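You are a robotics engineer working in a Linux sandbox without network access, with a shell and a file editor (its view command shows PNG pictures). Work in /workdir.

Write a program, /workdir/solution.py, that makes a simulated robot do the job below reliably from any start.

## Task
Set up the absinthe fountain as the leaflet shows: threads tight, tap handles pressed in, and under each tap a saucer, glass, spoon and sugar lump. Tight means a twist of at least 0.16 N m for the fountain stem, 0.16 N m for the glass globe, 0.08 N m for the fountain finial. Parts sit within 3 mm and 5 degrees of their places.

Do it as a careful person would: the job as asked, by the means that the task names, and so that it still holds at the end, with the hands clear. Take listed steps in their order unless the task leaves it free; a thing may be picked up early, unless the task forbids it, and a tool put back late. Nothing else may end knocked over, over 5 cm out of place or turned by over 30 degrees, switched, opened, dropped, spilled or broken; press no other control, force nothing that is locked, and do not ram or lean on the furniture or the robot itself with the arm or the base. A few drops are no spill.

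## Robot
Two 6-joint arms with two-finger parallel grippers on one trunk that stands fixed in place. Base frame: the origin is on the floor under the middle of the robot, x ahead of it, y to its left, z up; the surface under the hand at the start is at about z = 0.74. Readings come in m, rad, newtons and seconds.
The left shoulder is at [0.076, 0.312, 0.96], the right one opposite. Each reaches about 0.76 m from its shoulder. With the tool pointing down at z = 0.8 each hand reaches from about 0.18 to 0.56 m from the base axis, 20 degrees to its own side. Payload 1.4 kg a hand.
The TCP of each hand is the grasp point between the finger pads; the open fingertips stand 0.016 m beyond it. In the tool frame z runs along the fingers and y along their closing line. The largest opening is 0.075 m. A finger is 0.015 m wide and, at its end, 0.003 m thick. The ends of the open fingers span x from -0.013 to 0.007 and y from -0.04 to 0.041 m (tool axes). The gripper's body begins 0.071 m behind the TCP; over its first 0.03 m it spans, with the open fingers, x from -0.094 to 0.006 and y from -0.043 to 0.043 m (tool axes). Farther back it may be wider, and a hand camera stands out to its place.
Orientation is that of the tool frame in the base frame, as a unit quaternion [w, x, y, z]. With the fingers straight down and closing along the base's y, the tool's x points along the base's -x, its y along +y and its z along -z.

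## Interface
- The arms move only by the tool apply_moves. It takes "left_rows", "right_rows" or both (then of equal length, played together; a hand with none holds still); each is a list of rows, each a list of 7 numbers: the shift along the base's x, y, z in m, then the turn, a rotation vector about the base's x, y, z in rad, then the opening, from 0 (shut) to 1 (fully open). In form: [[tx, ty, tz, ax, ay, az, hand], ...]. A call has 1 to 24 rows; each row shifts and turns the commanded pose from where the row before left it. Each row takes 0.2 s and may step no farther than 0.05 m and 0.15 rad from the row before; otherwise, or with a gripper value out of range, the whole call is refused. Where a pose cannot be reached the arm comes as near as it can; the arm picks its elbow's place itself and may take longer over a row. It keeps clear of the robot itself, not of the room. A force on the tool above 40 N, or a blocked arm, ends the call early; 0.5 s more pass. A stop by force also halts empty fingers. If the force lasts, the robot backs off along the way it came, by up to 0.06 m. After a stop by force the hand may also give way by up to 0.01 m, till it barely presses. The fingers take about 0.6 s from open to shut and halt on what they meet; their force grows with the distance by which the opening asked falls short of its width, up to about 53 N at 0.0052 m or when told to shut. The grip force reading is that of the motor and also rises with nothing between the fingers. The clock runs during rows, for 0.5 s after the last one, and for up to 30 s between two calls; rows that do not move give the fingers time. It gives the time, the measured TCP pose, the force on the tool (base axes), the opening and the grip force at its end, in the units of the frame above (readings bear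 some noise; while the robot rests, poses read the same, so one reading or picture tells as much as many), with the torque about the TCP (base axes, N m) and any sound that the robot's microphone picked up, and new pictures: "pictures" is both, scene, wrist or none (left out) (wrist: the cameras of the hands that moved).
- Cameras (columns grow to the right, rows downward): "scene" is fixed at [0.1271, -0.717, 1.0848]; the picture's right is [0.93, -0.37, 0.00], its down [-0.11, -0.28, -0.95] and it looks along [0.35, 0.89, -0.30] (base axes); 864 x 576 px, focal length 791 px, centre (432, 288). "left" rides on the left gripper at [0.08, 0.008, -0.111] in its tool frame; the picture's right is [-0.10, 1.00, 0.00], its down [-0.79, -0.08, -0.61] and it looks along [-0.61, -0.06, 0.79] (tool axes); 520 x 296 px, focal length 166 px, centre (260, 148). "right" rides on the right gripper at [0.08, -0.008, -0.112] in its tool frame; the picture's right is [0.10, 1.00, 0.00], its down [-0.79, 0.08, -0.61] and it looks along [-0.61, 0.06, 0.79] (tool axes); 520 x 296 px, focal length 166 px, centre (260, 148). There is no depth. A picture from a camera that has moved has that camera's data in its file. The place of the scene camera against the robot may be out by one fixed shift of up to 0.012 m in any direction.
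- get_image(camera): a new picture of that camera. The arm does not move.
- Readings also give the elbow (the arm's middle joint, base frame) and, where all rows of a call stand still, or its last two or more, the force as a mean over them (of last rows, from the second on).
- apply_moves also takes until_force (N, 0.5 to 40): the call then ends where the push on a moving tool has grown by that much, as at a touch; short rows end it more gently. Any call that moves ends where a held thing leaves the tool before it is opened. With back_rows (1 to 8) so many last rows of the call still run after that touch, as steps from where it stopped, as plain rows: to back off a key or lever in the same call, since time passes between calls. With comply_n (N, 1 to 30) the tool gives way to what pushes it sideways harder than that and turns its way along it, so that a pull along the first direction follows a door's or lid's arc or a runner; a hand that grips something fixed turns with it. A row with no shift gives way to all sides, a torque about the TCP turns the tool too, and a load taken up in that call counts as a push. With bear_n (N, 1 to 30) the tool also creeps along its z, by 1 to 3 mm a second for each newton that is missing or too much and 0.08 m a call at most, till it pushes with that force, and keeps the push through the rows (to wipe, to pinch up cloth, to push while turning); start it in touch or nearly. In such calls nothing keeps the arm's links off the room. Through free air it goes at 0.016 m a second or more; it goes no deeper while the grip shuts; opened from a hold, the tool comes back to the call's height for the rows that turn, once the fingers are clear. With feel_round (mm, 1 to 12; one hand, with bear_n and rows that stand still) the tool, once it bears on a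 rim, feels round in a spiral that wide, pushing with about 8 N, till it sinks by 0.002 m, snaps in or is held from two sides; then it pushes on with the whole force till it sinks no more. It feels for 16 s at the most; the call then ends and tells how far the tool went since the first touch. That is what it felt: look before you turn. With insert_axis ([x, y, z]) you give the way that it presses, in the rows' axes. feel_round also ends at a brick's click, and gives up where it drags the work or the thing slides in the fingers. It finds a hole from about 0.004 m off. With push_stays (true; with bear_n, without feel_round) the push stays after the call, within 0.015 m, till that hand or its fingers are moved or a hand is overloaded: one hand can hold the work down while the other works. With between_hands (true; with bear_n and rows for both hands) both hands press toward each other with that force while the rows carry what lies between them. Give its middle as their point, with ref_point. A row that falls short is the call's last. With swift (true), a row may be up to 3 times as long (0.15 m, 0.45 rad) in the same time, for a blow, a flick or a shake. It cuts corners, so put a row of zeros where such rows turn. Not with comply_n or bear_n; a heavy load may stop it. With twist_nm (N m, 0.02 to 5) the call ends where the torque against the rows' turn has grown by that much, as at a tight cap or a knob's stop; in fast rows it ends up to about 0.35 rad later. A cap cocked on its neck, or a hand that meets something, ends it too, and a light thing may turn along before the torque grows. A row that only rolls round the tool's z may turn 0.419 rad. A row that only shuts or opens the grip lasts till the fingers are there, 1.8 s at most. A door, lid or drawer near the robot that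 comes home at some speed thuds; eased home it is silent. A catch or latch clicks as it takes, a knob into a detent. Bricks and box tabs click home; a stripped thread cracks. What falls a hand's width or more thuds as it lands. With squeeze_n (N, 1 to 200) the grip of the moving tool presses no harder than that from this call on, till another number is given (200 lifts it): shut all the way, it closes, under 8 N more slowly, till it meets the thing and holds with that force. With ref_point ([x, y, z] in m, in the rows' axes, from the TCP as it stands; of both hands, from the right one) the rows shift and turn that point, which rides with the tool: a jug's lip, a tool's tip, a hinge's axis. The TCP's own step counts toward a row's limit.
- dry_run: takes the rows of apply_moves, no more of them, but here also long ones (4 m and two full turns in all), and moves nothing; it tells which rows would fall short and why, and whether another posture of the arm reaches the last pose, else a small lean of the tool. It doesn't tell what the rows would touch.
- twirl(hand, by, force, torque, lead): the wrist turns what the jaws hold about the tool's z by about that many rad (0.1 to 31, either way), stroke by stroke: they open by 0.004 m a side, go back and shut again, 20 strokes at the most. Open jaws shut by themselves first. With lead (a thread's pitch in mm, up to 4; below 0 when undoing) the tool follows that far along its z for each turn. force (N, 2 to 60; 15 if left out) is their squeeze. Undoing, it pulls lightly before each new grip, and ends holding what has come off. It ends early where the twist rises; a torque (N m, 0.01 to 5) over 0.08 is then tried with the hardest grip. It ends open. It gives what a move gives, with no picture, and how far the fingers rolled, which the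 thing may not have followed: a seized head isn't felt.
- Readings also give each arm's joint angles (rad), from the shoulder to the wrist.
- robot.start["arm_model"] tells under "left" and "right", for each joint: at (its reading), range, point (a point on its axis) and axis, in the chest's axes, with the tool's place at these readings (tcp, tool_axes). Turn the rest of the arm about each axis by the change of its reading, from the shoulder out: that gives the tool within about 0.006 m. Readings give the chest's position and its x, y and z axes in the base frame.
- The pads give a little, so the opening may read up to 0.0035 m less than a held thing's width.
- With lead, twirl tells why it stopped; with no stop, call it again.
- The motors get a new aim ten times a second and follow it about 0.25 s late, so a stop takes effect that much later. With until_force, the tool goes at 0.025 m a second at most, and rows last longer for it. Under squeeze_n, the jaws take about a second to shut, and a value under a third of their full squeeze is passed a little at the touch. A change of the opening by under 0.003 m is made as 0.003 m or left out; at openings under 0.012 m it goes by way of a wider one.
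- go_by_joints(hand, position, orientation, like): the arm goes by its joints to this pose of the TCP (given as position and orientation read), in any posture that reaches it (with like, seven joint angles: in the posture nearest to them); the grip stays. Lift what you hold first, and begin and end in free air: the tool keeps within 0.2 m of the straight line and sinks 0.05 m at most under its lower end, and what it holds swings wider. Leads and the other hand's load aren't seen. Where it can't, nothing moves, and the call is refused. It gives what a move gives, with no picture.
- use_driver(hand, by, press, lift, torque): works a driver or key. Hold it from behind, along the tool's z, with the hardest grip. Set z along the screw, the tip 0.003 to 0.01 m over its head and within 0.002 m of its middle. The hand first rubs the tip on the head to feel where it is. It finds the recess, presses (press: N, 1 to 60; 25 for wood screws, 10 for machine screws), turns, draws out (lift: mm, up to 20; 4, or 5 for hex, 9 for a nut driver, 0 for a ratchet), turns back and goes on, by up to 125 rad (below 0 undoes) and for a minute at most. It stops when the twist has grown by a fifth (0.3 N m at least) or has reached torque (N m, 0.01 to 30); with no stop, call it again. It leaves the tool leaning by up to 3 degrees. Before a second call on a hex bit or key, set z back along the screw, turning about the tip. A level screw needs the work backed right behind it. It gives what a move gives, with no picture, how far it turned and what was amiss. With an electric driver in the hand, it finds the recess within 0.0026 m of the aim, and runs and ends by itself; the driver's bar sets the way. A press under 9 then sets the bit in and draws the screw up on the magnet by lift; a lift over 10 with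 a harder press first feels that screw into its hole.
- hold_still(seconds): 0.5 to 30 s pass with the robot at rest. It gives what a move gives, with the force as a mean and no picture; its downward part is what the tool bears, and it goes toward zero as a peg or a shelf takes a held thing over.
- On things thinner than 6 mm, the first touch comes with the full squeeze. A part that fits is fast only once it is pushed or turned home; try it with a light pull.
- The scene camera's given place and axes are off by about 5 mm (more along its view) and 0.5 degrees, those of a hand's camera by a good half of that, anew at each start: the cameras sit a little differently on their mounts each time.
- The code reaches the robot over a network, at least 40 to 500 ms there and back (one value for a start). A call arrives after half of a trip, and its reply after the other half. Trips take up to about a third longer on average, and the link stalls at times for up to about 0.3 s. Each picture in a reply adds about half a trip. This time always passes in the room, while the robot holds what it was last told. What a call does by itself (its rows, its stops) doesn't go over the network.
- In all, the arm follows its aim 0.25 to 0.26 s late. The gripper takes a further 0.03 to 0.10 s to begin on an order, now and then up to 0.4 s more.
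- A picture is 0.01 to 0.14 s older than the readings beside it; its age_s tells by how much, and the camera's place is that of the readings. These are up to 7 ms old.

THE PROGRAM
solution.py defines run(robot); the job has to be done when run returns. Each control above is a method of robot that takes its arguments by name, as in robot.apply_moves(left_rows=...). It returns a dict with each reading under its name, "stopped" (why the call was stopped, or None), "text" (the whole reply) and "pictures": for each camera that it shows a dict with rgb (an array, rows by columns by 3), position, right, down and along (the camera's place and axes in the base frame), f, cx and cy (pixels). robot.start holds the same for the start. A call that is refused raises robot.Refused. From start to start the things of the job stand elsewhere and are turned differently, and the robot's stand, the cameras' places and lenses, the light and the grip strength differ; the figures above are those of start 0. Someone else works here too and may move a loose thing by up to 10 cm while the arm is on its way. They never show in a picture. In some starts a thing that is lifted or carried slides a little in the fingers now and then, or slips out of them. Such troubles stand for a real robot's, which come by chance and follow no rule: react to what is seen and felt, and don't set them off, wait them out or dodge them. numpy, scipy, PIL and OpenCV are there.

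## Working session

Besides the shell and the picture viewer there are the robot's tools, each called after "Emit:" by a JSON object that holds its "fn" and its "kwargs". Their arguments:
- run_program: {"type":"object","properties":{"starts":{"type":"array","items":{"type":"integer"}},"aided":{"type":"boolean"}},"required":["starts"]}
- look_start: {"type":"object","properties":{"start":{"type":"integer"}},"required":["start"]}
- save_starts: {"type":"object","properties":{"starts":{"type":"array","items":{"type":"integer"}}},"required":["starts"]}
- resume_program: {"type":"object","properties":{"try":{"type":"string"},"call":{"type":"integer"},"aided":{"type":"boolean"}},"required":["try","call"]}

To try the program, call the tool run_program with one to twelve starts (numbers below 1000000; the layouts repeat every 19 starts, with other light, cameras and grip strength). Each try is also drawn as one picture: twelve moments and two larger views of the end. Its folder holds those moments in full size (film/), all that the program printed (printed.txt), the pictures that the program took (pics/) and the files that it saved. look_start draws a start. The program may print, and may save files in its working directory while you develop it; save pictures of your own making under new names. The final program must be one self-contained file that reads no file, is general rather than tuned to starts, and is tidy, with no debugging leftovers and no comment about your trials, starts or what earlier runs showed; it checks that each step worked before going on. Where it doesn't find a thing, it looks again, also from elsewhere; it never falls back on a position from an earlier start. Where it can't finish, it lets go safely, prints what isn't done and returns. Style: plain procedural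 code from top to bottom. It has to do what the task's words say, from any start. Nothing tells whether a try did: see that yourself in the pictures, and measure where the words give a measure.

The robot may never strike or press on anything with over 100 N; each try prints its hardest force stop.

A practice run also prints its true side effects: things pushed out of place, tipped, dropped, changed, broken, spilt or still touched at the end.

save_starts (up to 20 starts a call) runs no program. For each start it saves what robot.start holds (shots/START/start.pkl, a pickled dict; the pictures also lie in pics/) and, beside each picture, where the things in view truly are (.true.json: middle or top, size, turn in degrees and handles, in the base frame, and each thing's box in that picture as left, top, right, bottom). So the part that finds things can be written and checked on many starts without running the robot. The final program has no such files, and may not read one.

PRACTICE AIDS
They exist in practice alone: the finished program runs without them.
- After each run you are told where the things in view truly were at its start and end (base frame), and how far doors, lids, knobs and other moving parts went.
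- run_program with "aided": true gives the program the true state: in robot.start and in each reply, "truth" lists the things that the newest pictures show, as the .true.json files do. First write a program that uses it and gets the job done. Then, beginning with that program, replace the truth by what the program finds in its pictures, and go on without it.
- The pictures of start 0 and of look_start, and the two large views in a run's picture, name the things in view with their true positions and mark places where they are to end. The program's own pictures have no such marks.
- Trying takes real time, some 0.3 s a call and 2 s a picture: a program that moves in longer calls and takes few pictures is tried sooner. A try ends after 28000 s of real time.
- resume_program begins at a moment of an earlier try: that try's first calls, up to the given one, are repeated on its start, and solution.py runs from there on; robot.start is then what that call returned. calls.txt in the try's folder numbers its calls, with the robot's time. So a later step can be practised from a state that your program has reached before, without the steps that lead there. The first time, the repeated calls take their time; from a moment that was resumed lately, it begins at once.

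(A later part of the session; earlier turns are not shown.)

```bash
cd /workdir; cat src/look.py src/plan.py
```

```text
LEAST_SUPPORT = {"glass": 0.22, "globe": 0.18, "guard": 0.22, "saucer": 0.22, "spoon": 0.26, "handle": 0.17}
SEAT_SUPPORT = {**LEAST_SUPPORT, "spoon": 0.29, "sugar": 0.3, "washer": 0.33}


def look(hand):
    send(hand, [aimed(hand)])
    return snap(hand)


def viewpoint(hand, point, rise, shun=(), skip=(), near=0.12, facing=(), count=6000):
    """Joint angles at which a hand's camera has a clear, near view of a point, or None.

    It looks down by about the angle of rise and across the shunned directions, and keeps off the other arm at the joint angles it faces.
    """
    bearing = np.arctan2(point[1] - 0.3 * SIDE[hand], point[0] - 0.06)
    R = aim(bearing + rng.uniform(-1.5, 1.5, count), rng.uniform(-0.4, 1.9, count), rng.normal(size=count) * 0.6)
    ray = unit(np.c_[rng.uniform(-0.9, 0.9, count), rng.uniform(-0.6, -0.17, count), np.ones(count)]) * near * 4 ** rng.uniform(size=(count, 1))
    T = pose(R, point - (R @ carry(S.mount[hand], ray)[..., None])[..., 0])
    q, reach = solve(hand, T)
    eyes = carry(T, S.mount[hand][:3, 3])
    ways = unit(eyes - point)
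    cost = np.log(norm(ray, axis=1)) + np.abs(np.arcsin(ways[:, 2]) - rise) + 0.6 * norm(ray[:, :2] / ray[:, 2:] + (0, 0.33), axis=1) + 0.3 * posture_cost(q, reach)
    cost += sum(1.2 * np.maximum(ways @ unit(way), 0) ** 2 for way in shun)
    others = [arm_balls(other(hand), angles, gap(other(hand))) for angles in [joints(other(hand)), *facing]]
    skip = (*skip, *[thing.name for thing in S.held.values() if thing])
    order = np.nonzero(reach > 0.02)[0]
    for some in np.array_split(order[np.argsort(cost[order])], len(order) // 160 + 1):
        if len(some):
            line = point + (eyes[some, None] - point) * np.linspace(0.12, 0.9, 20)[:, None]
            sight = np.minimum(room_for(line, 0.0, skip), room_between(line, 0.0, others[0]))
            cost[some] += ramp(sight, 0.018, 0.004)
            some = some[sight > 0.004]
        if len(some):
            balls = arm_balls(hand, q[some], gap(hand))
            some = some[(clearance(hand, q[some]) > 0.025) & (np.min([room_between(balls, RADII, arm) for arm in others], 0) > 0.04)]
        if len(some):
            return q[some[cost[some].argmin()]]
    return None


def resting(thing, shift=0.003):
    """The guess that a thing rests where it was last seen."""
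    tilt, turn = (0.004, 0.03) if thing.parent or thing.kind == "plinth" else (0.01 if thing.pose[:3, 2] @ up() > 0.99 else 0.03, 0.1)
    return guess(thing.shape, thing.pose, doubt(thing.pose, shift, 0.0012, tilt, turn, up()), [thing.name])


def holding(thing, start=None):
    """The guess that a thing is still in the hand, though it may have turned about the closing line and slid down between the pads."""
    start = thing.in_hand if start is None else start
    A, down = np.kron(np.eye(2), start[:3, :3].T), np.r_[0, 0, 0, up() @ tool(thing.hand)[:3, :3] * (1, 0, 1)]
    A[3:, :3] = np.cross(thing.grip.contact, start[:3, :3]).T
    spread = np.diag(np.square([0.015, 0.03, 0.015, 0.0012, 0.0008, 0.0012])) + 0.002 ** 2 * np.outer(down, down)
    return guess(thing.shape, start, A @ spread @ A.T, [thing.name], thing.hand)


def borne_out(thing, result):
    """Whether the newest pictures that show enough of a fitted thing agree with it."""
    shown = result.counts >= 15
    newest = shown & (result.times > result.times[shown].max(initial=0) - 2)
    return not shown.any() or min(result.support, 1.4 * result.each[newest].max()) > LEAST_SUPPORT.get(thing.kind, 0.22)


def difference(form, a, b):
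    """How far apart (m) and how turned (rad) two places of a shape are, leaving out what its symmetry hides."""
    off = inv(a) @ b
    spin, span = np.arctan2(off[1, 0] - off[0, 1], off[0, 0] + off[1, 1]), 2 * np.pi / max(form.folds, 1)
    tilt = np.arccos(np.clip(off[2, 2], -1, 1))
    return norm(carry(off, form.centre) - form.centre), np.hypot(tilt, ((spin + span / 2) % span - span / 2) * (form.folds > 0))


def shift_thing(thing, place):
    """Sets a thing's place, and takes along what is mounted on it."""
    for child in [t for t in S.things.values() if t.parent is thing]:
        shift_thing(child, place @ inv(thing.pose) @ child.pose)
    thing.pose = place


def check_place(thing, views, shift=0.003):
    """Fits a resting thing anew; a finial on its lid is found by the lid."""
    thing = thing.parent if thing.kind == "finial" and thing.parent else thing
    result = fit([resting(thing, shift)], views, (shift + 0.001, shift, 0.002, 0.001, 0.0005, 0.0003))
    note("place", thing, result, views)  # dev
    if borne_out(thing, result):
        shift_thing(thing, result.place)
    elif not (thing.parent and GLASS in thing.shape.paints):
        lose(family(thing)[-1], "is not where it was")


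def check_neighbours(thing, views):
    """Makes sure that the larger loose parts round a thing are still where they were."""
    for each in list(S.things.values()):
        loose = each.kind in HOLDS and not (each in family(thing) or each.parent or each.hand or each.absent)
        if loose and each.shape.size > 0.03 and (thing.name, each.name) not in S.doubted and norm(horizontal(middle(each) - middle(thing))) < 0.25:
            result = fit([resting(each)], views, (0.004, 0.002, 0.001, 0.0005))
            if result.counts.max() >= 30 and result.each[result.counts >= 30].max() < (0.22 if each.kind == "glass" else 0.17):
                note("neighbour", each, result, views)  # dev
                S.doubted.add((thing.name, each.name))
                lose(each, "has been moved")


def hold_scan(thing, views):
    """Likely ways for a thing to sit in the fingers after it has turned and slid, each with how far-fetched it is."""
    contact, down = carry(thing.in_hand, thing.grip.contact), -unit(up() @ tool(thing.hand)[:3, :3] * (1, 0, 1))
    turns = np.linspace(-1.3, 1.3, 2 * int(np.clip(thing.shape.size / 0.0025, 12, 24)) + 1)
    side = np.linspace(-1, 1, 41) * min(0.04, thing.shape.size)
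    slides = np.stack(np.meshgrid(side, 0, side, indexing="ij"), -1)[:, 0]
    starts = [turn_about(contact, turn * EY) @ thing.in_hand for turn in turns]
    sums = np.array([sum(edge_scores(view, thing.shape, view.tools[thing.hand] @ start, slides @ view.tools[thing.hand][:3, :3].T, 70)
                         for view in views) for start in starts])
    odd = 0.03 * np.abs(turns)[:, None, None] + 0.3 * norm(slides, axis=-1) + 1.5 * norm(slides - np.maximum(slides @ down, 0)[..., None] * down, axis=-1)
    scores = sums[:, 0] / (sums[:, 1] + 3000) - 0.6 * odd
    peaks = np.argwhere(scores == ndimage.maximum_filter(scores, 5))
    return [(shifted(starts[k], slides[i, j]), odd[k, i, j]) for k, i, j in peaks[np.argsort(-scores[tuple(peaks.T)])[:6]]]


def check_hold(thing, views):
    """Finds how a thing sits in the hand."""
    grip, contact = thing.grip, carry(thing.in_hand, thing.grip.contact)
    result = fit([holding(thing)], views, (0.005, 0.003, 0.002, 0.001, 0.0005, 0.0003), 0.002)
    note("hold", thing, result, views)  # dev
    loosened = abs(gap(thing.hand) - grip.width) > 0.0006
    if loosened or result.support < 0.33:
        tries = [(fit([holding(thing, start)], views, (0.003, 0.002, 0.001, 0.0005, 0.0003), 0.002), odd) for start, odd in hold_scan(thing, views)]
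        merit, best = max(((t.support * min(1, t.counts.sum() / 40) - odd, t) for t, odd in tries), key=lambda pair: pair[0])
        if merit > (1.05 if loosened else 1.25) * result.support + 0.01:
            note("hold again", thing, best, views)  # dev
            result = best
    thing.in_hand, grip.contact, grip.width = result.place, carry(inv(result.place), contact), gap(thing.hand)
    grip.opening = min(max(grip.opening, grip.width + 0.007), MAX_GAP)


def glance(point, count, height=None, skip=()):
    """New pictures of a point from several sides; the hands keep clear of whatever may stand round it up to a height."""
    views, ways = [], []
    hands = sorted(HANDS, key=lambda hand: (bool(S.held[hand]), abs(point[1] - 0.3 * SIDE[hand])))
    for rise in np.resize([0.8, 1.2, 0.6] if height else [0.4, 0.8], count):
        add_thing("unknown", KEEP_OFF, pose(S.table[:3, :3], point + (height or 0) * up())).absent = not height
        goals = ((hand, viewpoint(hand, point, rise, ways, ["unknown", *skip], 0.18 if height else 0.14)) for hand in hands)
        hand, goal = next(((hand, goal) for hand, goal in goals if goal is not None), (None, None))
        del S.things["unknown"]
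        path = hand and plan_route(hand, goal, 0.028)
        if path is not None:
            go(hand, path)
            views.append(look(hand))
            ways.append(views[-1].pose[:3, 3] - point)
    return views


def seat_scan(thing, views, reach):
    """The place at which a thing shows best if it has been turned on its seat, and shifted within a reach."""
    side, span = np.arange(-reach, reach + 0.001, 0.002), 2 * np.pi / thing.shape.folds if thing.shape.folds else 0.0
    shifts = np.stack(np.meshgrid(side, side), -1).reshape(-1, 2) @ S.table[:3, :2].T
    places = thing.pose @ pose(axis_turn(2, np.linspace(-span / 2, span / 2, int(span * thing.shape.size / 0.003) + 1)))
    sums = np.array([sum((edge_scores(view, thing.shape, place, shifts, 100) for view in views), np.zeros((2, len(shifts)))) for place in places])
    S.fields.clear()
    turn, shift = np.unravel_index((sums[:, 0] / (sums[:, 1] + 3000)).argmax(), (len(places), len(shifts)))
    return shifted(places[turn], shifts[shift])


def find_bar(bar):
    """Finds how the tap bar is turned on the stem."""
    views = glance(middle(bar), 3, skip=[t.name for t in S.things.values() if family(t)[-1] is family(bar)[-1]])
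    shift_thing(bar, seat_scan(bar, views, 0.0))
    check_place(bar, views, 0.002)


def relocate(thing):
    """Looks for a lost thing round its last place, and then farther and farther off."""
    spot, views, thing.sought = carry(inv(S.table), middle(thing))[:2], [], False
    members = [t.name for t in S.things.values() if family(t)[-1] is thing]
    for hand in HANDS:
        if not S.held[hand]:
            park(hand)
    for reach in (0.12, 0.25, 1.3)[min(thing.misses // 2, 2):]:
        low, high = np.clip([spot - reach, spot + reach], -TABLE_HALF - 0.02, TABLE_HALF + 0.02)
        xs, ys = (np.linspace(a, b, 2 * int(np.ceil((b - a) / 0.26)) + 1)[1::2] for a, b in zip(low, high))
        for y, x in product(ys, xs):
            views += glance(carry(S.table, np.array([x, y, 0.02])), 4 if reach < 0.2 else 2, min(2 * thing.shape.size, 0.15) - 0.02, members)
        for thorough in (False, True):
            result = search(thing.kind, views, low, high, members, thorough)
            S.fields.clear()
            result and note("found %.2f" % result.score, thing, result, best_views(views, carry(result.start, thing.shape.centre), 8))  # dev
            if result and result.score > 1.3 * LEAST_SUPPORT.get(thing.kind, 0.22):
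                shift_thing(thing, min(like_places(thing.shape, result.place), key=lambda place: norm(place - thing.pose)))
                thing.lost, thing.absent, thing.misses = False, False, thing.misses + 1
                if "bar" in members[1:]:
                    find_bar(S.things["bar"])
                return
    thing.lost, thing.absent = False, True
FINGER_LAYERS = [(14.5, -9, 3), (10.5, -12, 4), (6, -16, 5), (0.5, -21, 6.5), (-6, -27, 8.5), (-14, -35, 11),
                 (-24, -44, 14), (-36, -58, 18), (-50, -90, 24), (-62, -94, 24)]
FINGER_BALLS = np.array([(x, thick / 2, z, thick / 2) for z, back, thick in FINGER_LAYERS
                         for x in np.linspace(6 - thick / 2, back + thick / 2, 5 if z > -45 else 7)]) / 1000
PALM_BALLS = np.array([(x, y, -82, 17) for x in (-9, -32, -56, -79) for y in (-32, -11, 11, 32)]
                      + [(-44, 0, z, 35) for z in (-110, -135, -160)] + [(-82, 0, -105, 19)]
                      + [(x, 0, -120, 10) for x in (-4, 10, 24, 38, 52, 66)]) / 1000
ARM_BALLS = [(1, [(0, 0, z, 0.045) for z in (0.08, 0.14, 0.2)] + [(0, 0, UPPER, 0.058)]),
             (2, [(x, 0, FORE_Z, 0.043) for x in (0.05, 0.1, 0.15, 0.2)] + [(FORE_X, 0, FORE_Z, 0.047)]),
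             (3, [(0.035, 0, 0.02, 0.044), (WRIST, 0, 0.058, 0.047), (WRIST, 0, 0.005, 0.046)])]
ARM_COUNT = sum(len(balls) for _, balls in ARM_BALLS)
HAND_RADII = np.r_[FINGER_BALLS[:, 3], FINGER_BALLS[:, 3], PALM_BALLS[:, 3], 0.02]
RADII = np.r_[[ball[3] for _, balls in ARM_BALLS for ball in balls], HAND_RADII]
JOINT_REACH = np.array([0.55, 0.6, 0.45, 0.28, 0.2, 0.13])


def hand_balls(hand, opening):
    """The middles of balls that fill the gripper and its camera, in the tool frame."""
    finger = FINGER_BALLS[:, :3] + np.multiply.outer(opening, EY / 2)[..., None, :]
    body = np.r_[PALM_BALLS[:, :3], [(0.0885, 0.008 * SIDE[hand], -0.1225)]]
    return np.concatenate([finger, finger * (1, -1, 1), np.broadcast_to(body, finger.shape[:-2] + body.shape)], -2)


def arm_balls(hand, q, opening):
    frames = links(hand, q)
    return np.concatenate([carry(frames[k], np.array(b)[:, :3]) for k, b in ARM_BALLS] + [carry(frames[5], hand_balls(hand, opening))], -2)


def other(hand):
    return HANDS[hand == "left"]


def world_pose(thing):
    return thing.pose if thing.hand is None else tool(thing.hand) @ thing.in_hand


def room_for(points, radii, skip=(), cap=0.03):
    """Least distance from each row of balls to the things in the room."""
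    flat, sizes = points.reshape(-1, 3), np.broadcast_to(radii, points.shape[:-1]).ravel()
    least = np.full(len(flat), cap)
    low, high = flat.T - sizes - cap, flat.T + sizes + cap
    lowest, highest = low.min(1), high.max(1)
    for name, thing in S.things.items():
        if name in skip or thing.absent:
            continue
        place = world_pose(thing) if S.held.get(thing.hand) is thing else thing.pose
        corners = carry(place, thing.shape.corners)
        a, b = corners.min(0), corners.max(0)
        if (a < highest).all() and (b > lowest).all():
            near = np.nonzero((low[2] < b[2]) & (high[1] > a[1]) & (low[1] < b[1]) & (high[0] > a[0]) & (low[0] < b[0]) & (high[2] > a[2]))[0]
            local = (flat[near] - place[:3, 3]) @ place[:3, :3]
            least[near] = np.minimum(least[near], pieces_distance(thing.shape.pieces, local) - sizes[near])
    return least.reshape(points.shape[:-1]).min(-1)


def room_between(points, radii, others):
    """Least distance from each row of balls to the balls of the other arm."""
    flat = points.reshape(-1, 3)
    least = np.full(len(flat), np.inf)
    near = np.nonzero(((flat > others.min(0) - 0.15) & (flat < others.max(0) + 0.15)).all(1))[0]
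    for some in np.array_split(near, len(near) // 8000 + 1):
        square = (flat[some] ** 2).sum(1) + (others ** 2).sum(1)[:, None] - 2 * others @ flat[some].T
        least[some] = (np.sqrt(np.maximum(square, 0)) - RADII[:, None]).min(0)
    return (least.reshape(points.shape[:-1]) - radii).min(-1)


def clearance(hand, q, opening=None, skip=(), load="skin", partner=True):
    """Room left round an arm and what it holds, for each row of true joint angles."""
    q, held = np.atleast_2d(q), S.held[hand]
    points = arm_balls(hand, q, max(S.gap[hand], gap(hand)) if opening is None else opening)
    skip = tuple(skip) + ((held.name,) if held else ())
    x, y, z = np.moveaxis(points[:, ARM_COUNT - 3:], -1, 0)
    trunk = np.where(z < 0.87, 0.14, 0.09) + np.where(z < 0.87, 0.017, 0.035) * ramp(np.abs(y), 0.2, 0.12) * ramp(z, 1.25, 1.15)
    body = np.minimum(np.hypot(x - 0.06, y - 0.3 * SIDE[hand]) - 0.05, x - trunk)
    result = np.minimum(room_for(points, RADII, skip), (body - RADII[ARM_COUNT - 3:]).min(1))
    cargo = carry(fk(hand, q) @ held.in_hand, getattr(held.shape, load)) if held and load else None
    if cargo is not None:
        result = np.minimum(result, np.minimum(room_for(cargo, 0.0, skip), cargo[..., 0].min(1) - 0.14))
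    if partner:
        others = arm_balls(other(hand), joints(other(hand)), gap(other(hand)))
        result = np.minimum(result, room_between(points, RADII, others))
        if cargo is not None:
            result = np.minimum(result, room_between(cargo[:, ::2], 0.002, others))
    return result


def within_limits(q):
    return np.minimum(q - Q_LOW, Q_HIGH - q).min(-1) - 0.03


def laden_room(hand, q, form, places, lag=MAX_LAG):
    """The room that is left when a load makes the arm sag: an arm too far off its command counts as blocked."""
    told = told_joints(hand, q, weight_torque(hand, q, form, places))
    return np.minimum(within_limits(told), 12 * (lag - norm(fk(hand, told)[..., :3, 3] - fk(hand, q)[..., :3, 3], axis=-1)))


def solve(hand, T, lag=MAX_LAG):
    """True joint angles for true tool poses, with the room that the limits leave (below 0: out of reach)."""
    q, inside = ik(hand, T)
    stretch = np.where(inside < np.minimum(q - Q_LOW, Q_HIGH - q).min(-1), inside, 1.0)
    room = np.minimum(within_limits(q - S.offset[hand]), np.minimum(stretch, q[..., 2] - 0.36))
    held = S.held[hand]
    return q, np.minimum(room, laden_room(hand, q, held.shape, T @ held.in_hand, lag)) if held else room


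def between(a, b, step=0.012):
    return np.linspace(a, b, int(np.abs(b - a) @ JOINT_REACH / step) + 2)


def detours(hand, nodes, start, goal, count=40):
    """Joint angles to try on a way round: some near the nodes of a search, some with the arm drawn in or up."""
    T = fk(hand, nodes[np.int32(len(nodes) * np.sqrt(rng.uniform(size=count)))])
    reach, sway, lift, back = rng.choice([0.0, 0.4, 1.0, 2.0], (4, count, 1))
    shifts = (0.012 + 0.025 * reach) * rng.normal(size=(count, 3)) + 0.035 * lift * EZ - 0.035 * back * T[:, :3, 2]
    near = pose(rot(0.13 * sway * rng.normal(size=(count, 3))) @ T[:, :3, :3], T[:, :3, 3] + shifts)
    q = start + np.clip(rng.uniform(-0.3, 1.3, (count, 1)), 0, 1) * (goal - start)
    q[:, 1:5] += rng.uniform(0.6, 1.1, (count, 1)) * (rng.uniform((-0.6, 0.7, 0.2, 1.1), (-0.1, 1.9, 1.4, 2.0), (count, 4)) - q[:, 1:5])
    q, room = solve(hand, np.concatenate([near, fk(hand, q + 0.15 * sway * rng.normal(size=q.shape))]))
    return rng.permutation(q[room > 0])


def route(hand, goal, margin, skip, care):
    """A path of joint angles from where the arm is to the goal that keeps clear of everything known, or None.

    Two trees of clear moves are grown from its ends till they meet. Near an end that is tight, and with less care, less than the margin will do.
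    """
    ends = np.array([joints(hand), goal])
    tips, tight = fk(hand, ends)[:, :3, 3], np.minimum(clearance(hand, ends, skip=skip, load="sparse") - 0.002, margin * care)

    def clear(q):
        away = norm(fk(hand, q)[:, None, :3, 3] - tips, axis=-1) + 0.05 * np.abs(q[:, None] - ends).max(-1)
        return clearance(hand, q, skip=skip, load="sparse") >= np.minimum((tight + 0.13 * care * away).min(1), margin * (1 + care) / 2)

    def farthest(pairs, step):
        lines = [between(a, b, step) for a, b in pairs]
        fine = np.split(clear(np.concatenate(lines)), np.cumsum([len(line) for line in lines])[:-1])
        return [line[max(np.argmin(np.r_[good, False]) - 1, 0)] for line, good in zip(lines, fine)]

    def free(a, b):
        return all((farthest([(a, b)], step)[0] == b).all() for step in (0.08, 0.012))

    def grow(tree, targets):
        nearest = [min(tree, key=lambda path: np.abs(path[-1] - q) @ JOINT_REACH) for q in targets]
        paths = [path + [q] for path, q in zip(nearest, farthest([(path[-1], q) for path, q in zip(nearest, targets)], 0.013 + margin * care / 2))]
        tree += [path for path in paths if np.abs(path[-1] - path[-2]) @ JOINT_REACH > 0.02]
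        return paths

    if free(*ends):
        return ends[1:]
    trees = [[[end]] for end in ends]
    for turn in range(int(12 / care)):
        targets = detours(hand, np.array([path[-1] for path in trees[turn % 2]]), *ends)[:24]
        targets = targets[clear(targets)][:6] if len(targets) else targets
        grown = grow(trees[turn % 2], targets) if len(targets) else []
        met = [a + b[-2::-1] for a, b in zip(grown, grown and grow(trees[1 - turn % 2], [a[-1] for a in grown])) if (a[-1] == b[-1]).all()]
        for path in sorted(met, key=lambda path: (np.abs(np.diff(path, axis=0)) @ JOINT_REACH).sum()):
            path = path[::-1] if turn % 2 else path
            for k in range(len(path) - 2, 0, -1):
                if free(path[k - 1], path[k + 1]):
                    del path[k]
            if clearance(hand, np.concatenate([between(a, b, 0.006) for a, b in zip(path, path[1:])]), skip=skip).min() > min(tight.min() - 0.002, 0.003):
                return np.array(path[1:])
    return None


def plan_route(hand, goal, margin, skip=()):
    paths = (route(hand, goal, margin, skip, care) for care in (1, 0.5, 0.25, 0.15))
    return next((path for path in paths if path is not None), None)


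def go(hand, path, speed=1.0):
    find_aim(hand)
    S.sag[hand] = np.zeros(6)
    stopped = follow(hand, path, speed)
    if stopped and norm(tool(hand)[:3, 3] - fk(hand, path[-1])[:3, 3]) > 0.02:
        raise Trouble(f"the {hand} arm was held up: {stopped}")


def travel(hand, goal, speed=1.0, margin=0.02, skip=()):
    """Moves by a clear route to true joint angles."""
    find_aim(hand)
    path = plan_route(hand, goal, margin, skip)
    if path is None:
        raise Trouble(f"no clear way for the {hand} arm")
    go(hand, path, speed)


def shifted(T, shifts):
    return pose(T[:3, :3], T[:3, 3] + shifts)


def way_out(hand, T, opening, loaded=False, skip=()):
    """The best short straight way by which the tool gets clear from a tight place, or what it holds gets to where it can rise.

    It gives the shifts along that way and a cost, or None.
    """
    back = -T[:3, 2]
    ways = [unit(back + k * up()) * length for k in (0, 0.5, 1.5, 50) for length in (0.03, 0.055)]
    ways += [unit(back + k * T[:3, 0]) * 0.04 for k in (-0.7, 0.7)]
    if loaded:
        ways = ways[2:8] + [length * (axis_turn(2, a) @ unit((1, 0, rise))) for a in np.arange(18) * np.pi / 9
                            for rise, length in ((0.08, 0.07), (0.15, 0.13), (0.4, 0.1), (1, 0.06))]
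    shifts = np.array(ways)[:, None] * np.array([0.06, 0.15, 0.3, 0.45, 0.6, 0.8, 1])[:, None] + loaded * 0.002 * up()
    first = clearance(hand, solve(hand, T)[0], opening, skip, partner=False)[0]
    q, reach = solve(hand, shifted(T, shifts), np.linspace(MAX_LIFT_LAG, MAX_LAG, 7))
    for some in np.split(np.arange(len(ways)), [6] if loaded else []):
        some = some[reach[some].min(1) > 0]
        some = some[clearance(hand, q[some, -1], opening, skip, partner=False) > 0.006] if len(some) else some
        if len(some) and loaded:
            cargo = carry(shifted(T, shifts[some, -1:] + np.outer((0.02, 0.04, 0.07), up())) @ S.held[hand].in_hand, S.held[hand].shape.skin[::2])
            some = some[room_for(cargo, 0.0, (*skip, S.held[hand].name)).min(1) > 0.004]
        if len(some):
            room = clearance(hand, q[some].reshape(-1, 6), opening, skip, partner=False).reshape(len(some), -1)
            cost = 60 * (0.02 - np.minimum(room[:, -1], 0.02)) + 100 * (0.008 - np.minimum(room, 0.008)).mean(1) + 3 * norm(shifts[some, -1], axis=1)
            cost[room.min(1) < min(first - 0.001, 0.002)] = np.inf
            if cost.min() < (1.0 if loaded and some[0] < 6 else np.inf):
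                return Bag(shifts=shifts[some[cost.argmin()]], cost=cost.min())
    return None


def add_thing(name, form, place):
    S.things[name] = Bag(name=name, kind=name.rstrip(" 12"), shape=form, pose=place, hand=None, in_hand=None, grip=None, since=0.0,
                         parent=None, seat=None, lost=False, absent=False, done=False, fast=False, sought=False, misses=0, faults=0,
                         home=None, onward=[], off=np.zeros(3), lead=np.zeros(3))
    return S.things[name]


def hand_mask(view):
    """Where the hand hides the room in its own camera's picture."""
    mask = np.zeros(view.rgb.shape[:2], np.uint8)
    pixels, depth = project(view, carry(view.tool, hand_balls(view.hand, view.gap)[:-7]))
    for (u, v), d, r in zip(pixels, depth, HAND_RADII):
        cv2.circle(mask, (int(u), int(v)), int((r + 0.002) / d * view.f * 1.1), 1, -1)
    return mask
```

```bash
cd /workdir; cat src/grip.py src/parts.py
```

```text
def across(low, high, width, cost=0.0):
    """A hold across a round part's axis, between two heights."""
    return (0, 0, low), (0, 0, high), EY, width, cost


HOLDS = {
    "stem": [across(34, 46, 18.2, 0.3), across(80, 100, 30.4), across(105, 150, 22, 0.5), across(155, 183, 17), across(204, 206, 28.8)],
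    "bar": [((0, 0, 10), (0, 0, 12), (np.sin(a), np.cos(a), 0), 35.6, 0.0) for a in rad([-35, -20, 0, 20, 35])]
           + [((28, 0, 9.2), (45, 0, 9.2), (0, np.cos(a), np.sin(a)), 9.8, 1.5) for a in rad([-30, 0, 30])],
    "washer": [across(1.5, 1.5, 31.8)],
    "globe": [across(1, 4, 50), across(133, 138, 65.6)],
    "handle": [((0, y, 20), (0, y, 28), EX, 21.6, 0.0) for y in (-2, 2)] + [((0, 0, 26), (0, 0, 29), EY, 5.4, 0.0), across(3, 7, 9, 2.0)],
    "guard": [across(106, 110, 13.4), across(106, 110, 13.4), across(60, 90, 5.8, 0.3)],
    "lid": [across(33, 34, 4.4)],
    "crowned lid": [across(44, 47, 21.6)],
    "finial": [across(16, 19, 21.6), across(16, 19, 21.6), ((0, 0, 16.5), (0, 0, 16.5), EZ, 33, 2.0)],
    "saucer": [((0, 46, 14.5), (0, 48, 15.9), (0, -0.575, 0.818), 3.0, 0.0)],
    "glass": [across(84, 105, 62), across(84, 105, 62), across(116, 121, 67, 2.0)],
    "spoon": [((-62, 0, 1), (-50, 0, 1), EY, 10.2, 0.0), ((-22, 0, 1), (-14, 0, 1), EY, 42, 0.5)],
    "sugar": [((0, 0, 9), (0, 0, 12), EY, 15.6, 0.0)],
}
SPARES = {"saucer": (3.3, 4), "guard": (4, 6), "lid": (4, 6), "sugar": (4, 6)}
PAD = np.array([(x, 0, z) for z in (16, 13, 10, 7, 4, 0, -4, -9, -15, -22, -29) for x in np.linspace(6, -9 - 0.7 * (16 - z), 7)]) / 1000
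CORNER_BALLS = [0, 4, 47, 53, 54, 58, 101, 107, -1]


def grips_of(thing, count=3600):
    """Many ways to hold a kind of thing: tool poses in its frame, with widths, openings and costs."""
    kind = thing.kind
    if (thing.name, kind) not in S.grips:
        choice = rng.integers(len(HOLDS[kind]), size=count)
        low, high, closing, width, cost = (np.array(column, float)[choice] for column in zip(*HOLDS[kind]))
        contact, closing = (low + rng.uniform(size=(count, 1)) * (high - low)) / 1000, unit(closing) * rng.choice([-1, 1], (count, 1))
        R = tool_frame(np.cross(closing, rng.normal(size=(count, 3))), closing)
        depth = rng.choice([0.0145, 0.013, 0.012, 0.01, 0.008, 0.005, 0.001, -0.003], count)
        aside = np.where(rng.uniform(size=count) < 0.35, rng.uniform(0.0, 0.003, count), 0.25 * depth - 0.005)
        frames = pose(R, contact - R[..., 0] * aside[:, None] - R[..., 2] * depth[:, None])
        width, spare = width / 1000, rng.choice(SPARES.get(kind, (3.5, 5, 7, 7, 11)), count) / 1000

        def room(points):
            return pieces_distance(thing.shape.pieces, carry(frames, points).reshape(-1, 3)).reshape(count, -1)

        bite = room(np.concatenate([PAD + np.outer(side * width / 2, EY)[:, None] for side in (-1, 1)], 1)).min(1)
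        width, opening = width - 2 * bite, np.minimum(width - 2 * bite + 2 * spare, MAX_GAP)
        free = (room(hand_balls("left", opening)) - HAND_RADII).min(1)
        kept = (np.abs(bite) < (0.003 if kind in ("stem", "glass") else 0.0012)) & (free > (0.001 if kind in SPARES else 0.003))
        cost = cost + 4 * ramp(depth, 0.007, 0.016) ** 3 + 0.3 * ramp(depth, 0.002, -0.004) + 0.8 * ramp(free, 0.009, 0.003) + (0.5 + 300 * aside) * (aside > 0)
        S.grips[thing.name, kind] = Bag(frames=frames[kept], contact=contact[kept], width=width[kept], opening=opening[kept], cost=cost[kept])
    return S.grips[thing.name, kind]


def grip_number(grips, k):
    return Bag(frame=grips.frames[k], contact=grips.contact[k], width=grips.width[k], opening=grips.opening[k], number=k, faults=0)


def like_places(form, place, count=24):
    """The places at which a thing looks the same as at this one."""
    count = form.folds or count
    return place @ pose(axis_turn(2, np.arange(count) * 2 * np.pi / count))


def site(form, place, entry=None, skip=(), turn=0.0, slack=((0, 0),), push=0.0, count=24):
    """Where a thing is or is to go.

    It comes straight down from the height of the entry, may touch the things in skip and has then to be turned clockwise or pushed.
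    Slack lists the tilts and heights at which it may be let go.
    """
    choices = [(shifted(like, lift * up()) @ turn_about(form.centre, tilt * EX), lift, 6 * abs(tilt) + 100 * lift)
               for (tilt, lift), like in product(slack, like_places(form, place, count))]
    places, lifts, costs = map(np.array, zip(*choices))
    checks = [pose(p=np.outer((entry or 0.02) - lifts, up()))]
    checks += [np.broadcast_to(turn_about(place[:3, 3], -turn * up()), places.shape)] * (turn > 0)
    return Bag(origin=place[:3, 3], places=places, costs=costs, checks=checks, entry=entry, skip=skip, turn=turn, push=push)


def strain(form, places, contact, closing):
    """The cost of the turning load that a thing's weight puts on a grip."""
    moment = 9.81 * form.mass * np.cross(form.weight_at - contact, places[..., 2, :3])
    twisting = np.abs((moment * closing).sum(-1))
    return 5 * twisting + 25 * np.maximum(twisting - 0.12, 0) + 2 * norm(moment, axis=-1)


def posture_cost(q, reach):
    return 1.5 * ramp(reach, 0.25, 0) ** 2 + 0.15 * (q[..., 4] - np.pi / 2) ** 2 + 0.08 * q[..., 5] ** 2


def over_table(hand, T, openings):
    return (carry(inv(S.table) @ T, hand_balls(hand, openings)[:, CORNER_BALLS])[..., 2] - HAND_RADII[CORNER_BALLS]).min(1)


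def hold_table(hand, thing, where, grips, allowed=None, most=1200):
    """The cost of holding a thing at each of a site's places with each of the grips."""
    allowed = np.arange(len(grips.cost)) if allowed is None else allowed
    costs = np.full((len(where.places), len(grips.cost)), np.inf)
    T = where.places[:, None] @ grips.frames[allowed]
    q, reach = solve(hand, T)
    p, g = np.nonzero(reach > 0)
    T, q, reach, g = T[p, g], q[p, g], reach[p, g], allowed[g]
    for check in where.checks:
        reach = np.minimum(reach, solve(hand, check[p] @ T)[1])
    cost = where.costs[p] + grips.cost[g] / 2 + strain(thing.shape, where.places[p], grips.contact[g], grips.frames[g, :3, 1])
    for failed in S.failures:
        cost = cost + 2 * ramp(norm((T - failed)[:, :3] * (1, 1, 1, 5), axis=(1, 2)), 0.7, 0.2)
    if where.push:
        torque = where.push * jacobian(hand, q, where.origin)[:, 5]
        reach, cost = np.minimum(reach, within_limits(told_joints(hand, q, torque))), cost + 0.6 * norm(torque[:, 3:], axis=1)
    kept = np.nonzero((over_table(hand, T, grips.opening[g]) > 0) & (reach > 0))[0]
    kept = kept[np.argsort((cost + posture_cost(q, reach))[kept] + rng.exponential(1.0, len(kept)))[:3 * most]]
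    for some in np.split(kept, range(most // 2, len(kept), most // 2)):
        if len(some) and np.isfinite(costs).sum() < most / 4:
            spare = np.minimum(reach[some], laden_room(hand, q[some], thing.shape, where.places[p[some]], MAX_LAG if where.entry else MAX_LIFT_LAG))
            room = clearance(hand, q[some], grips.opening[g[some]], (thing.name,), load=None, partner=False)
            if thing.shape.size < 0.06:
                room = np.minimum(room, clearance(hand, q[some], grips.width[g[some]], (thing.name,), load=None, partner=False))
            total = cost[some] + posture_cost(q[some], spare) + 2 * ramp(room, 0.008, 0) ** 3
            costs[p[some], g[some]] = np.where((room > 0) & (spare > 0), total, np.inf)
    return costs


def hold_costs(hand, thing, where, allowed=None, most=1200):
    """For each grip of a thing, the least cost of holding it so at a site, and at which of the site's places."""
    costs = hold_table(hand, thing, where, grips_of(thing), allowed, most)
    return costs.min(0), where.places[costs.argmin(0)]


def passage(hand, thing, place, grip, where):
    """How the empty hand gets to a thing at a place, and how the thing gets away from there; or None."""
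    T, kept = place @ grip.frame, (thing.pose, thing.in_hand, S.held[hand])
    thing.pose, S.held[hand] = place, None
    empty = way_out(hand, T, grip.opening)
    thing.in_hand, S.held[hand] = inv(grip.frame), thing
    loaded = None
    if empty and where.entry is None:
        loaded = way_out(hand, T, grip.width, True, where.skip)
    elif empty:
        rise = where.entry - (place[:3, 3] - where.origin) @ up()
        shifts = np.outer(np.linspace(0, rise, int(rise / 0.008) + 2)[1:], up())
        turned = [turn_about(place[:3, 3], -share * where.turn * up()) @ shifted(T, shifts[0]) for share in (0.3, 0.6, 1)]
        q, reach = solve(hand, np.concatenate([shifted(T, shifts), turned]))
        room = min(clearance(hand, q, grip.width, load=None, partner=False).min(),
                   clearance(hand, q, grip.width, where.skip, partner=False).min())
        loaded = Bag(shifts=shifts, cost=posture_cost(q, reach).max() / 2 + 2 * ramp(room, 0.005, 0) ** 2) if reach.min() > 0 and room > 0.0005 else None
    thing.pose, thing.in_hand, S.held[hand] = kept
    return Bag(place=place, in_hand=inv(grip.frame), origin=where.origin, empty=empty.shifts, loaded=loaded.shifts, cost=empty.cost + loaded.cost) if loaded else None


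def best_move(hand, thing, here, source, there, target, tries=14):
    """The best grip that works at two sites, given the hold costs of both."""
    grips, total, best = grips_of(thing), source[0] + target[0], None
    for _ in range(tries):
        k = total.argmin()
        if total[k] >= (best.cost - 1.2 if best else np.inf):
            break
        grip = grip_number(grips, k)
        start = passage(hand, thing, source[1][k], grip, here)
        end = start and passage(hand, thing, target[1][k], grip, there)
        if end and (not best or total[k] + start.cost + end.cost < best.cost):
            best = Bag(hand=hand, grip=grip, start=start, end=end, site=there, onward=[], cost=total[k] + start.cost + end.cost)
        total = total + 0.5 * (norm(source[1][:, :3] @ grips.frames - source[1][k, :3] @ grip.frame, axis=(1, 2)) < 0.25)
        total[k] = np.inf
    return best


def free_spots(thing, lean=0.0, count=5000):
    """Places on the table, or in a recess of the plinth, where a thing could be put down, if need be leaning by an angle."""
    form, plinth = thing.shape, S.things["plinth"]
    rests = [pose(axis_turn(1, tilt)) @ rest for rest in form.rests[:2 if thing.hand or thing.pose[2, 2] < 0.9 else form.usual] for tilt in (-lean, lean)]
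    rests = np.array([pose(p=-carry(rest, form.links[:, 0])[:, 2].min() * EZ) @ rest for rest in rests])
    x, y = (rng.uniform(-1, 1, (count, 2)) * TABLE_HALF).T
    places = on_table(x, y, rng.uniform(-np.pi, np.pi, count), rests[rng.integers(len(rests), size=count)])
    points = carry(places, form.skin[::len(form.skin) // 50 + 1])
    local = carry(inv(S.table), points)
    inside = ((np.abs(local[..., :2]) < TABLE_HALF - 0.025).all(-1) | (local[..., 2] > 0.012)).all(1) & (local[..., 0].max(1) < TABLE_HALF[0] - 0.04)
    places = places[inside][room_for(points[inside], 0.0, (thing.name, "room")) > 0.015]
    recesses = [plinth.pose @ at(x, 0, 15) for x in (-118, 118) if thing.kind in ("globe", "stem", "glass", "guard", "crowned lid")]
    return np.array([r for r in recesses if room_for(carry(r, form.skin), 0.0, (thing.name, "room", "plinth")) > 0.015] + list(places[:1000]))


def spot_site(thing, spot):
    return site(thing.shape, spot, 0.03, ("room", "plinth"), slack=[(0, 0), (0, 0.003), (0, 0.007)][:3 if thing.hand else 1])


def likely_grips(costs, count=60):
    return np.argsort(costs + rng.exponential(0.5, len(costs)))[:min(count, np.isfinite(costs).sum())]


def promise(thing, spots, holds, draws=50):
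    """A quick guess at the cost of holding a thing at each of many spots with a grip that also works at another site."""
    grips, result = grips_of(thing), np.full(len(spots), np.inf)
    spins = like_places(thing.shape, np.eye(4))
    for hand, (costs, _) in holds.items():
        if np.isfinite(costs).any():
            g = rng.choice(likely_grips(costs), (len(spots), draws))
            T = spots[:, None] @ spins[rng.integers(len(spins), size=g.shape)] @ grips.frames[g]
            q, reach = solve(hand, T)
            s, d = np.nonzero(reach > 0.05)
            cost = costs[g[s, d]] + posture_cost(q[s, d], reach[s, d]) + grips.cost[g[s, d]] / 2
            np.minimum.at(result, s, np.where(over_table(hand, T[s, d], grips.opening[g[s, d]]) > 0, cost, np.inf))
    return result


def link(thing, there, holds):
    """The hand that holds a thing best both at a site and at the one of the hold costs, with that cost and its hold costs there."""
    held = {hand: hold_costs(hand, thing, there, likely_grips(costs), 40) for hand, (costs, _) in holds.items()}
    hand = min(held, key=lambda hand: (held[hand][0] + holds[hand][0]).min())
    return Bag(hand=hand, held=held[hand], cost=(held[hand][0] + holds[hand][0]).min())


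def plan_move(thing, goal, depth=1):
    """The next move that brings a thing to its goal: straight there, or to a free spot from which it gets on better."""
    engaged = norm(thing.pose[:3, 3] - goal.origin) < 0.015
    here = site(thing.shape, thing.pose, goal.entry if engaged else None, goal.skip if engaged else (), count=36)
    targets = {hand: hold_costs(hand, thing, goal) for hand in HANDS}
    moves = [best_move(hand, thing, here, hold_costs(hand, thing, here, np.nonzero(np.isfinite(target[0]))[0]), goal, target)
             for hand, target in targets.items()]
    for meant in thing.onward[-1:]:
        source, target = (hold_costs(meant.hand, thing, where, np.array([meant.grip.number])) for where in (here, goal))
        moves.append(best_move(meant.hand, thing, here, source, goal, target))
    best = min(filter(None, moves), key=lambda move: move.cost, default=None)
    limit = best.cost if best else np.inf
    if limit < 7 + 3 * len(thing.onward):
        return best
    sources, spots = {hand: hold_costs(hand, thing, here) for hand in HANDS}, free_spots(thing)
    for hand, source in sources.items():
        move = best_move(hand, thing, here, source, goal, hold_costs(hand, thing, goal, np.nonzero(np.isfinite(source[0]))[0]), 8)
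        if move and move.cost < limit:
            best, limit = move, move.cost
    ahead, stops = promise(thing, spots, targets), []
    guesses = promise(thing, spots, sources) + ahead
    for k in np.argsort(guesses + rng.exponential(0.7, len(spots)))[:min(np.isfinite(guesses).sum(), 60)]:
        there = spot_site(thing, spots[k])
        first = link(thing, there, sources)
        last = link(thing, there, targets) if first.cost < np.inf else first
        stops += [(first.cost + last.cost, there, first, last)] * bool(last.cost < np.inf)
        if len(stops) == 16:
            break
    for cost, there, first, last in sorted(stops, key=lambda stop: stop[0]):
        move = max(first.cost, last.cost) + 2.5 < limit and best_move(first.hand, thing, here, sources[first.hand], there, first.held, 6)
        onward = move and best_move(last.hand, thing, there, last.held, goal, targets[last.hand], 6)
        total = np.hypot(move.cost, onward.cost) + 2 if onward else np.inf
        if total < limit:
            best, limit, move.onward = move, total, [onward]
    if best is None and depth and any(np.isfinite(costs).any() for costs, _ in sources.values()):
        for k in np.argsort(ahead + 2 * (spots[:, 2, 2] < 0.9) + 4 * norm(spots[:, :3, 3] - thing.pose[:3, 3], axis=1) + rng.exponential(0.5, len(spots)))[:4]:
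            best = best or plan_move(thing, spot_site(thing, spots[k]), 0)
    return best


def landing(thing, where):
    """How a held thing gets to a site with the grip as it is, or None."""
    grip = thing.grip
    grip.frame = inv(thing.in_hand)
    single = Bag(frames=grip.frame[None], contact=grip.contact[None], width=np.array([grip.width]), opening=np.array([grip.opening]), cost=np.zeros(1))
    costs, best = hold_table(thing.hand, thing, where, single)[:, 0], None
    for k in np.argsort(costs)[:8]:
        way = costs[k] < (best.cost - 0.3 if best else np.inf) and passage(thing.hand, thing, where.places[k], grip, where)
        if way and (not best or way.cost + costs[k] < best.cost):
            best, way.cost = way, way.cost + costs[k]
    return best


def turning_grip(thing, push):
    """The hand, the grip and the start of the best long clockwise stroke round a standing thing."""
    grips, step, best = grips_of(thing), rad(10), None
    some = np.nonzero((grips.width > 0.02) & (grips.opening > grips.width + 0.007))[0]
    some = some[np.argsort(grips.cost[some] + rng.exponential(0.5, len(some)))[:90]]
    places = thing.pose @ pose(axis_turn(2, -step * np.arange(36)))
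    for hand in HANDS:
        q, reach = solve(hand, places[:, None] @ grips.frames[some])
        torque = push * jacobian(hand, q, thing.pose[:3, 3])[..., 5, :]
        good = (np.minimum(reach, 0.05 + within_limits(told_joints(hand, q, torque))) > 0.08) & (np.abs(q - np.roll(q, 1, 0)).max(-1) < 0.45)
        if good.any():
            openings = np.broadcast_to(grips.opening[some], good.shape)[good]
            good[good] = clearance(hand, q[good], openings, (thing.name,), partner=False) > 0.003
        runs = np.cumprod([np.roll(good, -k, 0) for k in range(18)], 0)
        effort = (runs * [np.roll(posture_cost(q, reach) + 0.6 * norm(torque[..., 3:], axis=-1), -k, 0) for k in range(18)]).max(0)
        costs = 60 / (runs.sum(0) + 0.1) + grips.cost[some] + effort
        for start, k in zip(*np.unravel_index(np.argsort(costs, None)[:12], costs.shape)):
            grip, count = grip_number(grips, some[k]), runs[:, start, k].sum()
            way = count > 3 and costs[start, k] < (best.cost if best else np.inf) and way_out(hand, places[start] @ grip.frame, grip.opening)
            if way and (not best or costs[start, k] + way.cost < best.cost):
                best = Bag(hand=hand, grip=grip, place=places[start], empty=way.shifts, angles=step * np.arange(count), cost=costs[start, k] + way.cost)
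    if best is None:
        raise Trouble(f"no hand can turn the {thing.name}")
    return best
GOLD, STEEL, GLASS, WHITE, WOOD, RED, BLUE, BLACK, GREY = range(9)
ALONG_X = (0, 90, 0)
FINGER_CORNERS = [(x, y, z) for z, back, thick in ((16, -9, 3), (-40, -60, 19), (-52, -94, 24), (-68, -94, 24))
                  for x in (6, back) for y in (0, thick)]
FINGERS = {side: shape(hull(np.multiply(FINGER_CORNERS, (1, side, 1)), GREY)) for side in (1, -1)}
HAND_BODY = shape(block((-94, -45, -100), (4, 45, -66), GREY), rod(32, -170, -100, GREY, at(-44)))


def hand_parts(opening):
    return [(form, at(y=500 * side * opening)) for side, form in FINGERS.items()] + [(HAND_BODY, np.eye(4))]


def tap(side):
    turn = at(turn=(0, 0, 90 - 90 * side))
    return [rod(4.9, 15, 79, GOLD, turn @ at(z=9.2, turn=ALONG_X)),
            lathe([(0, 0), (7.4, 0), (9.3, 3), (9.3, 22.4), (5.8, 22.4), (4.8, 21.4), (4.8, 8), (0, 8)], GOLD, turn @ at(86)),
            rod(3, 93, 111, GOLD, turn @ at(z=9.5, turn=ALONG_X)),
            rod(3, -1, 11, GOLD, turn @ at(111, 0, 9.2, (0, 135, 0))),
            rod(3, -11.8, 3, GOLD, turn @ at(118))]


def edgeless(piece):
    piece.links = piece.links[:0]
    return piece


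def part(*pieces, folds=0, mass=0.0, balance=None, rests=((0, 0, 0),), falls=()):
    """A kind of thing, upright as it is assembled.

    Folds counts its like turns about the upright (0: round), and balance is the height of its centre of weight in mm.
    Rests are the ways it lies on the table, each a tilt and a spin in degrees and the height of its support in mm.
    Falls are the tilts at which it may lie only after it has been dropped.
    """
    form = shape(*pieces, folds=folds, mass=mass, rests=[], usual=len(rests))
    form.weight_at = form.skin.mean(0) if balance is None else balance / 1000 * EZ
    for tilt, spin, height in [*rests, *[(tilt, 90, 0) for tilt in falls]]:
        turned = at(turn=(0, tilt, 0)) @ at(turn=(0, 0, spin))
        low = carry(turned, form.links[:, 0])[:, 2].min()
        form.rests.append(pose(p=np.r_[-carry(turned, form.centre)[:2], height / 1000 - low]) @ turned)
    return form


SHAPES = {
    "leaflet": part(block((0, -210, 0), (2, 210, 304), WHITE, at(z=1, turn=(0, 30, 0))),
                    edgeless(block((2, -210, 0), (192, 210, 1), GREY)),
                    edgeless(hull([(x, y, z) for x, z in ((4, 0), (124, 208), (192, 0)) for y in (-126, 126)], GREY)), folds=1),
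    "plinth": part(block((-175, -62.5, 0), (175, 62.5, 20), WHITE),
                   lathe([(0, 20), (3.7, 20), (3.7, 30.5), (2.9, 31.5), (2.9, 33), (0, 33)], GOLD),
                   *[lathe([(36.2, 15), (37.2, 15), (37.2, 20), (36.2, 20)], STEEL, at(x), solid=False) for x in (-118, 118)],
                   folds=2),
    "stem": part(lathe([(4.4, 0), (22.9, 0), (22.9, 5), (15.7, 10), (10.9, 18), (8.9, 30), (9.2, 50), (13.4, 70), (15.5, 90),
                        (13.3, 110), (9.9, 135), (8.5, 160), (8.3, 190), (14.4, 200), (14.4, 210), (4.2, 210), (4.2, 237), (3, 240),
                        (0, 240), (0, 14), (4.4, 14)], GOLD), mass=0.46, balance=96, rests=((0, 0, 0), (92.4, 0, 0))),
    "bar": part(lathe([(5.2, 0), (15.5, 0), (17.8, 3.5), (17.8, 15), (16.3, 18.4), (5.2, 18.4)], GOLD), *tap(1), *tap(-1),
                folds=2, mass=0.19, rests=((0, 0, 19.7),), falls=(43, 90, 180)),
    "bar stand": part(block((-60, -23.5, 0), (60, 23.5, 15.3), WOOD), rod(15.8, 15.3, 31.5, WOOD), folds=2),
    "washer": part(lathe([(5.4, 0), (15.9, 0), (15.9, 3), (5.4, 3)], RED), mass=0.003, rests=((0, 0, 16), (0, 0, 0))),
    "washer stand": part(lathe([(0, 0), (21.8, 0), (21.8, 6), (8.7, 6), (8.7, 16), (4, 16), (4, 23), (0, 23)], WOOD)),
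    "globe": part(lathe([(5, 0), (25, 0), (25, 4), (21, 7), (29, 16), (0, 16), (0, 12), (5, 12)], GOLD),
                  lathe([(30, 16), (43.5, 30), (53.5, 52), (55.5, 72), (50.5, 98), (40, 116), (31.5, 129), (33, 140), (30, 140),
                         (28, 128), (37.5, 114.5), (47.3, 97), (51.7, 72), (49.3, 53), (39.5, 32), (28, 20)], GLASS, inside_from=8),
                  mass=0.43, balance=52, rests=((0, 0, 0), (66, 0, 0)), falls=(58, 75, 84, 93, 101, 112, 180)),
    "handle": part(lathe([(0, 0), (3.7, 0), (4.5, 1), (4.5, 13.7), (7.9, 13.7), (7.9, 17), (0, 17)], GOLD),
                   block((-10.8, -2.7, 17), (10.8, 2.7, 35), BLACK), folds=2, mass=0.015, rests=((105, 90, 0), (0, 0, 4.3))),
    "holder": part(block((-51.5, -20, 0), (51.5, 20, 18), WOOD), folds=2),
    "guard": part(lathe([(0, 0), (25, 0), (25, 3), (2.9, 4.5), (2.9, 101), (6.7, 101), (6.7, 112.6), (0, 112.6)], STEEL), mass=0.06,
                  falls=(99.5,)),
    "lid": part(lathe([(0, 0), (27.8, 0), (27.8, 7.6), (36.2, 7.6), (36.2, 15.6), (28, 21.5), (14, 26.6), (2.2, 28), (2.2, 36.6),
                       (0, 36.6)], GOLD), mass=0.14, falls=(150,)),
    "finial": part(lathe([(2.4, 0), (9.1, 0), (9.1, 3.2), (6.6, 7), (10.8, 12.2), (10.8, 22.5), (4.7, 30), (0, 33), (0, 10),
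                          (2.4, 10)], GOLD), mass=0.04, rests=((90, 0, 0), (0, 0, 0))),
    "saucer": part(lathe([(0, 0), (34.5, 0), (35.5, 5), (50, 15.6), (48.6, 17.8), (33.5, 7.5), (32.5, 4.3), (0, 4.3)], WHITE),
                   lathe([(50, 15.6), (52.3, 15.6), (52.3, 18.2), (48.6, 18.2)], BLUE), mass=0.12, falls=(180,)),
    "glass": part(lathe([(0, 0), (31, 0), (31, 2.5), (10, 7), (7.5, 12), (7.5, 27), (11, 35), (19.5, 43), (22, 55), (19.7, 65), (28, 81),
                         (34.5, 126), (32.5, 126), (25, 80), (15, 60), (0, 42)], GLASS, inside_from=12), mass=0.21, balance=58,
                  falls=(88.2, 180)),
    "spoon": part(slab([(47.5, 0), (19.7, 21), (-27.4, 21), (-42.7, 4.6), (-42.7, -4.6), (-27.4, -21), (19.7, -21)], 0, 2, STEEL),
                  slab([(-40, 4.6), (-108, 6.6), (-111.3, 3), (-111.3, -3), (-108, -6.6), (-40, -4.6)], 0, 2, STEEL),
                  folds=1, mass=0.025, rests=((0, 0, 12), (0, 0, 0))),
    "rack": part(block((40, -75, 0), (50, 75, 12), WOOD), block((-50, -75, 0), (-40, 75, 12), WOOD),
                 block((-42, -8, 0), (42, 8, 4), WOOD), folds=2),
    "sugar": part(block((-7.8, -7.8, 0), (7.8, 7.8, 16), WHITE), folds=4, mass=0.004, rests=((0, 0, 4), (0, 0, 0))),
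    "dish": part(lathe([(0, 0), (34.4, 0), (39, 7.5), (37, 8.2), (32.6, 4), (0, 4)], STEEL)),
}
SHAPES["crowned lid"] = part(*SHAPES["lid"].pieces, Bag(**{**vars(SHAPES["finial"].pieces[0]), "place": at(z=28)}), mass=0.18,
                             falls=(126,))
BALL = part(lathe([(56 * np.sin(a), 56 - 56 * np.cos(a)) for a in np.linspace(0, np.pi, 13)], GLASS), rests=((0, 0, 0), (0, 0, 13)))
KEEP_OFF = shape(block((-130, -130, -200), (130, 130, 0), GREY))
TABLE_HALF = np.array([0.25, 0.6])
TABLE = shape(block((-250, -600, -30), (250, 600, 0), GREY))
SURROUNDINGS = shape(block((-250, -1300, -300), (250, 600, 0), GREY), block((252, -1500, -300), (600, 1500, 900), GREY),
                     block((-250, -1300, 0), (250, -680, 200), GREY),
                     *[block((x, start, low), (260, end, high), GREY) for start, end in ((-1500, -520), (-40, 1500))
                       for x, low, high in ((198, 94, 126), (222, 126, 900))])
```

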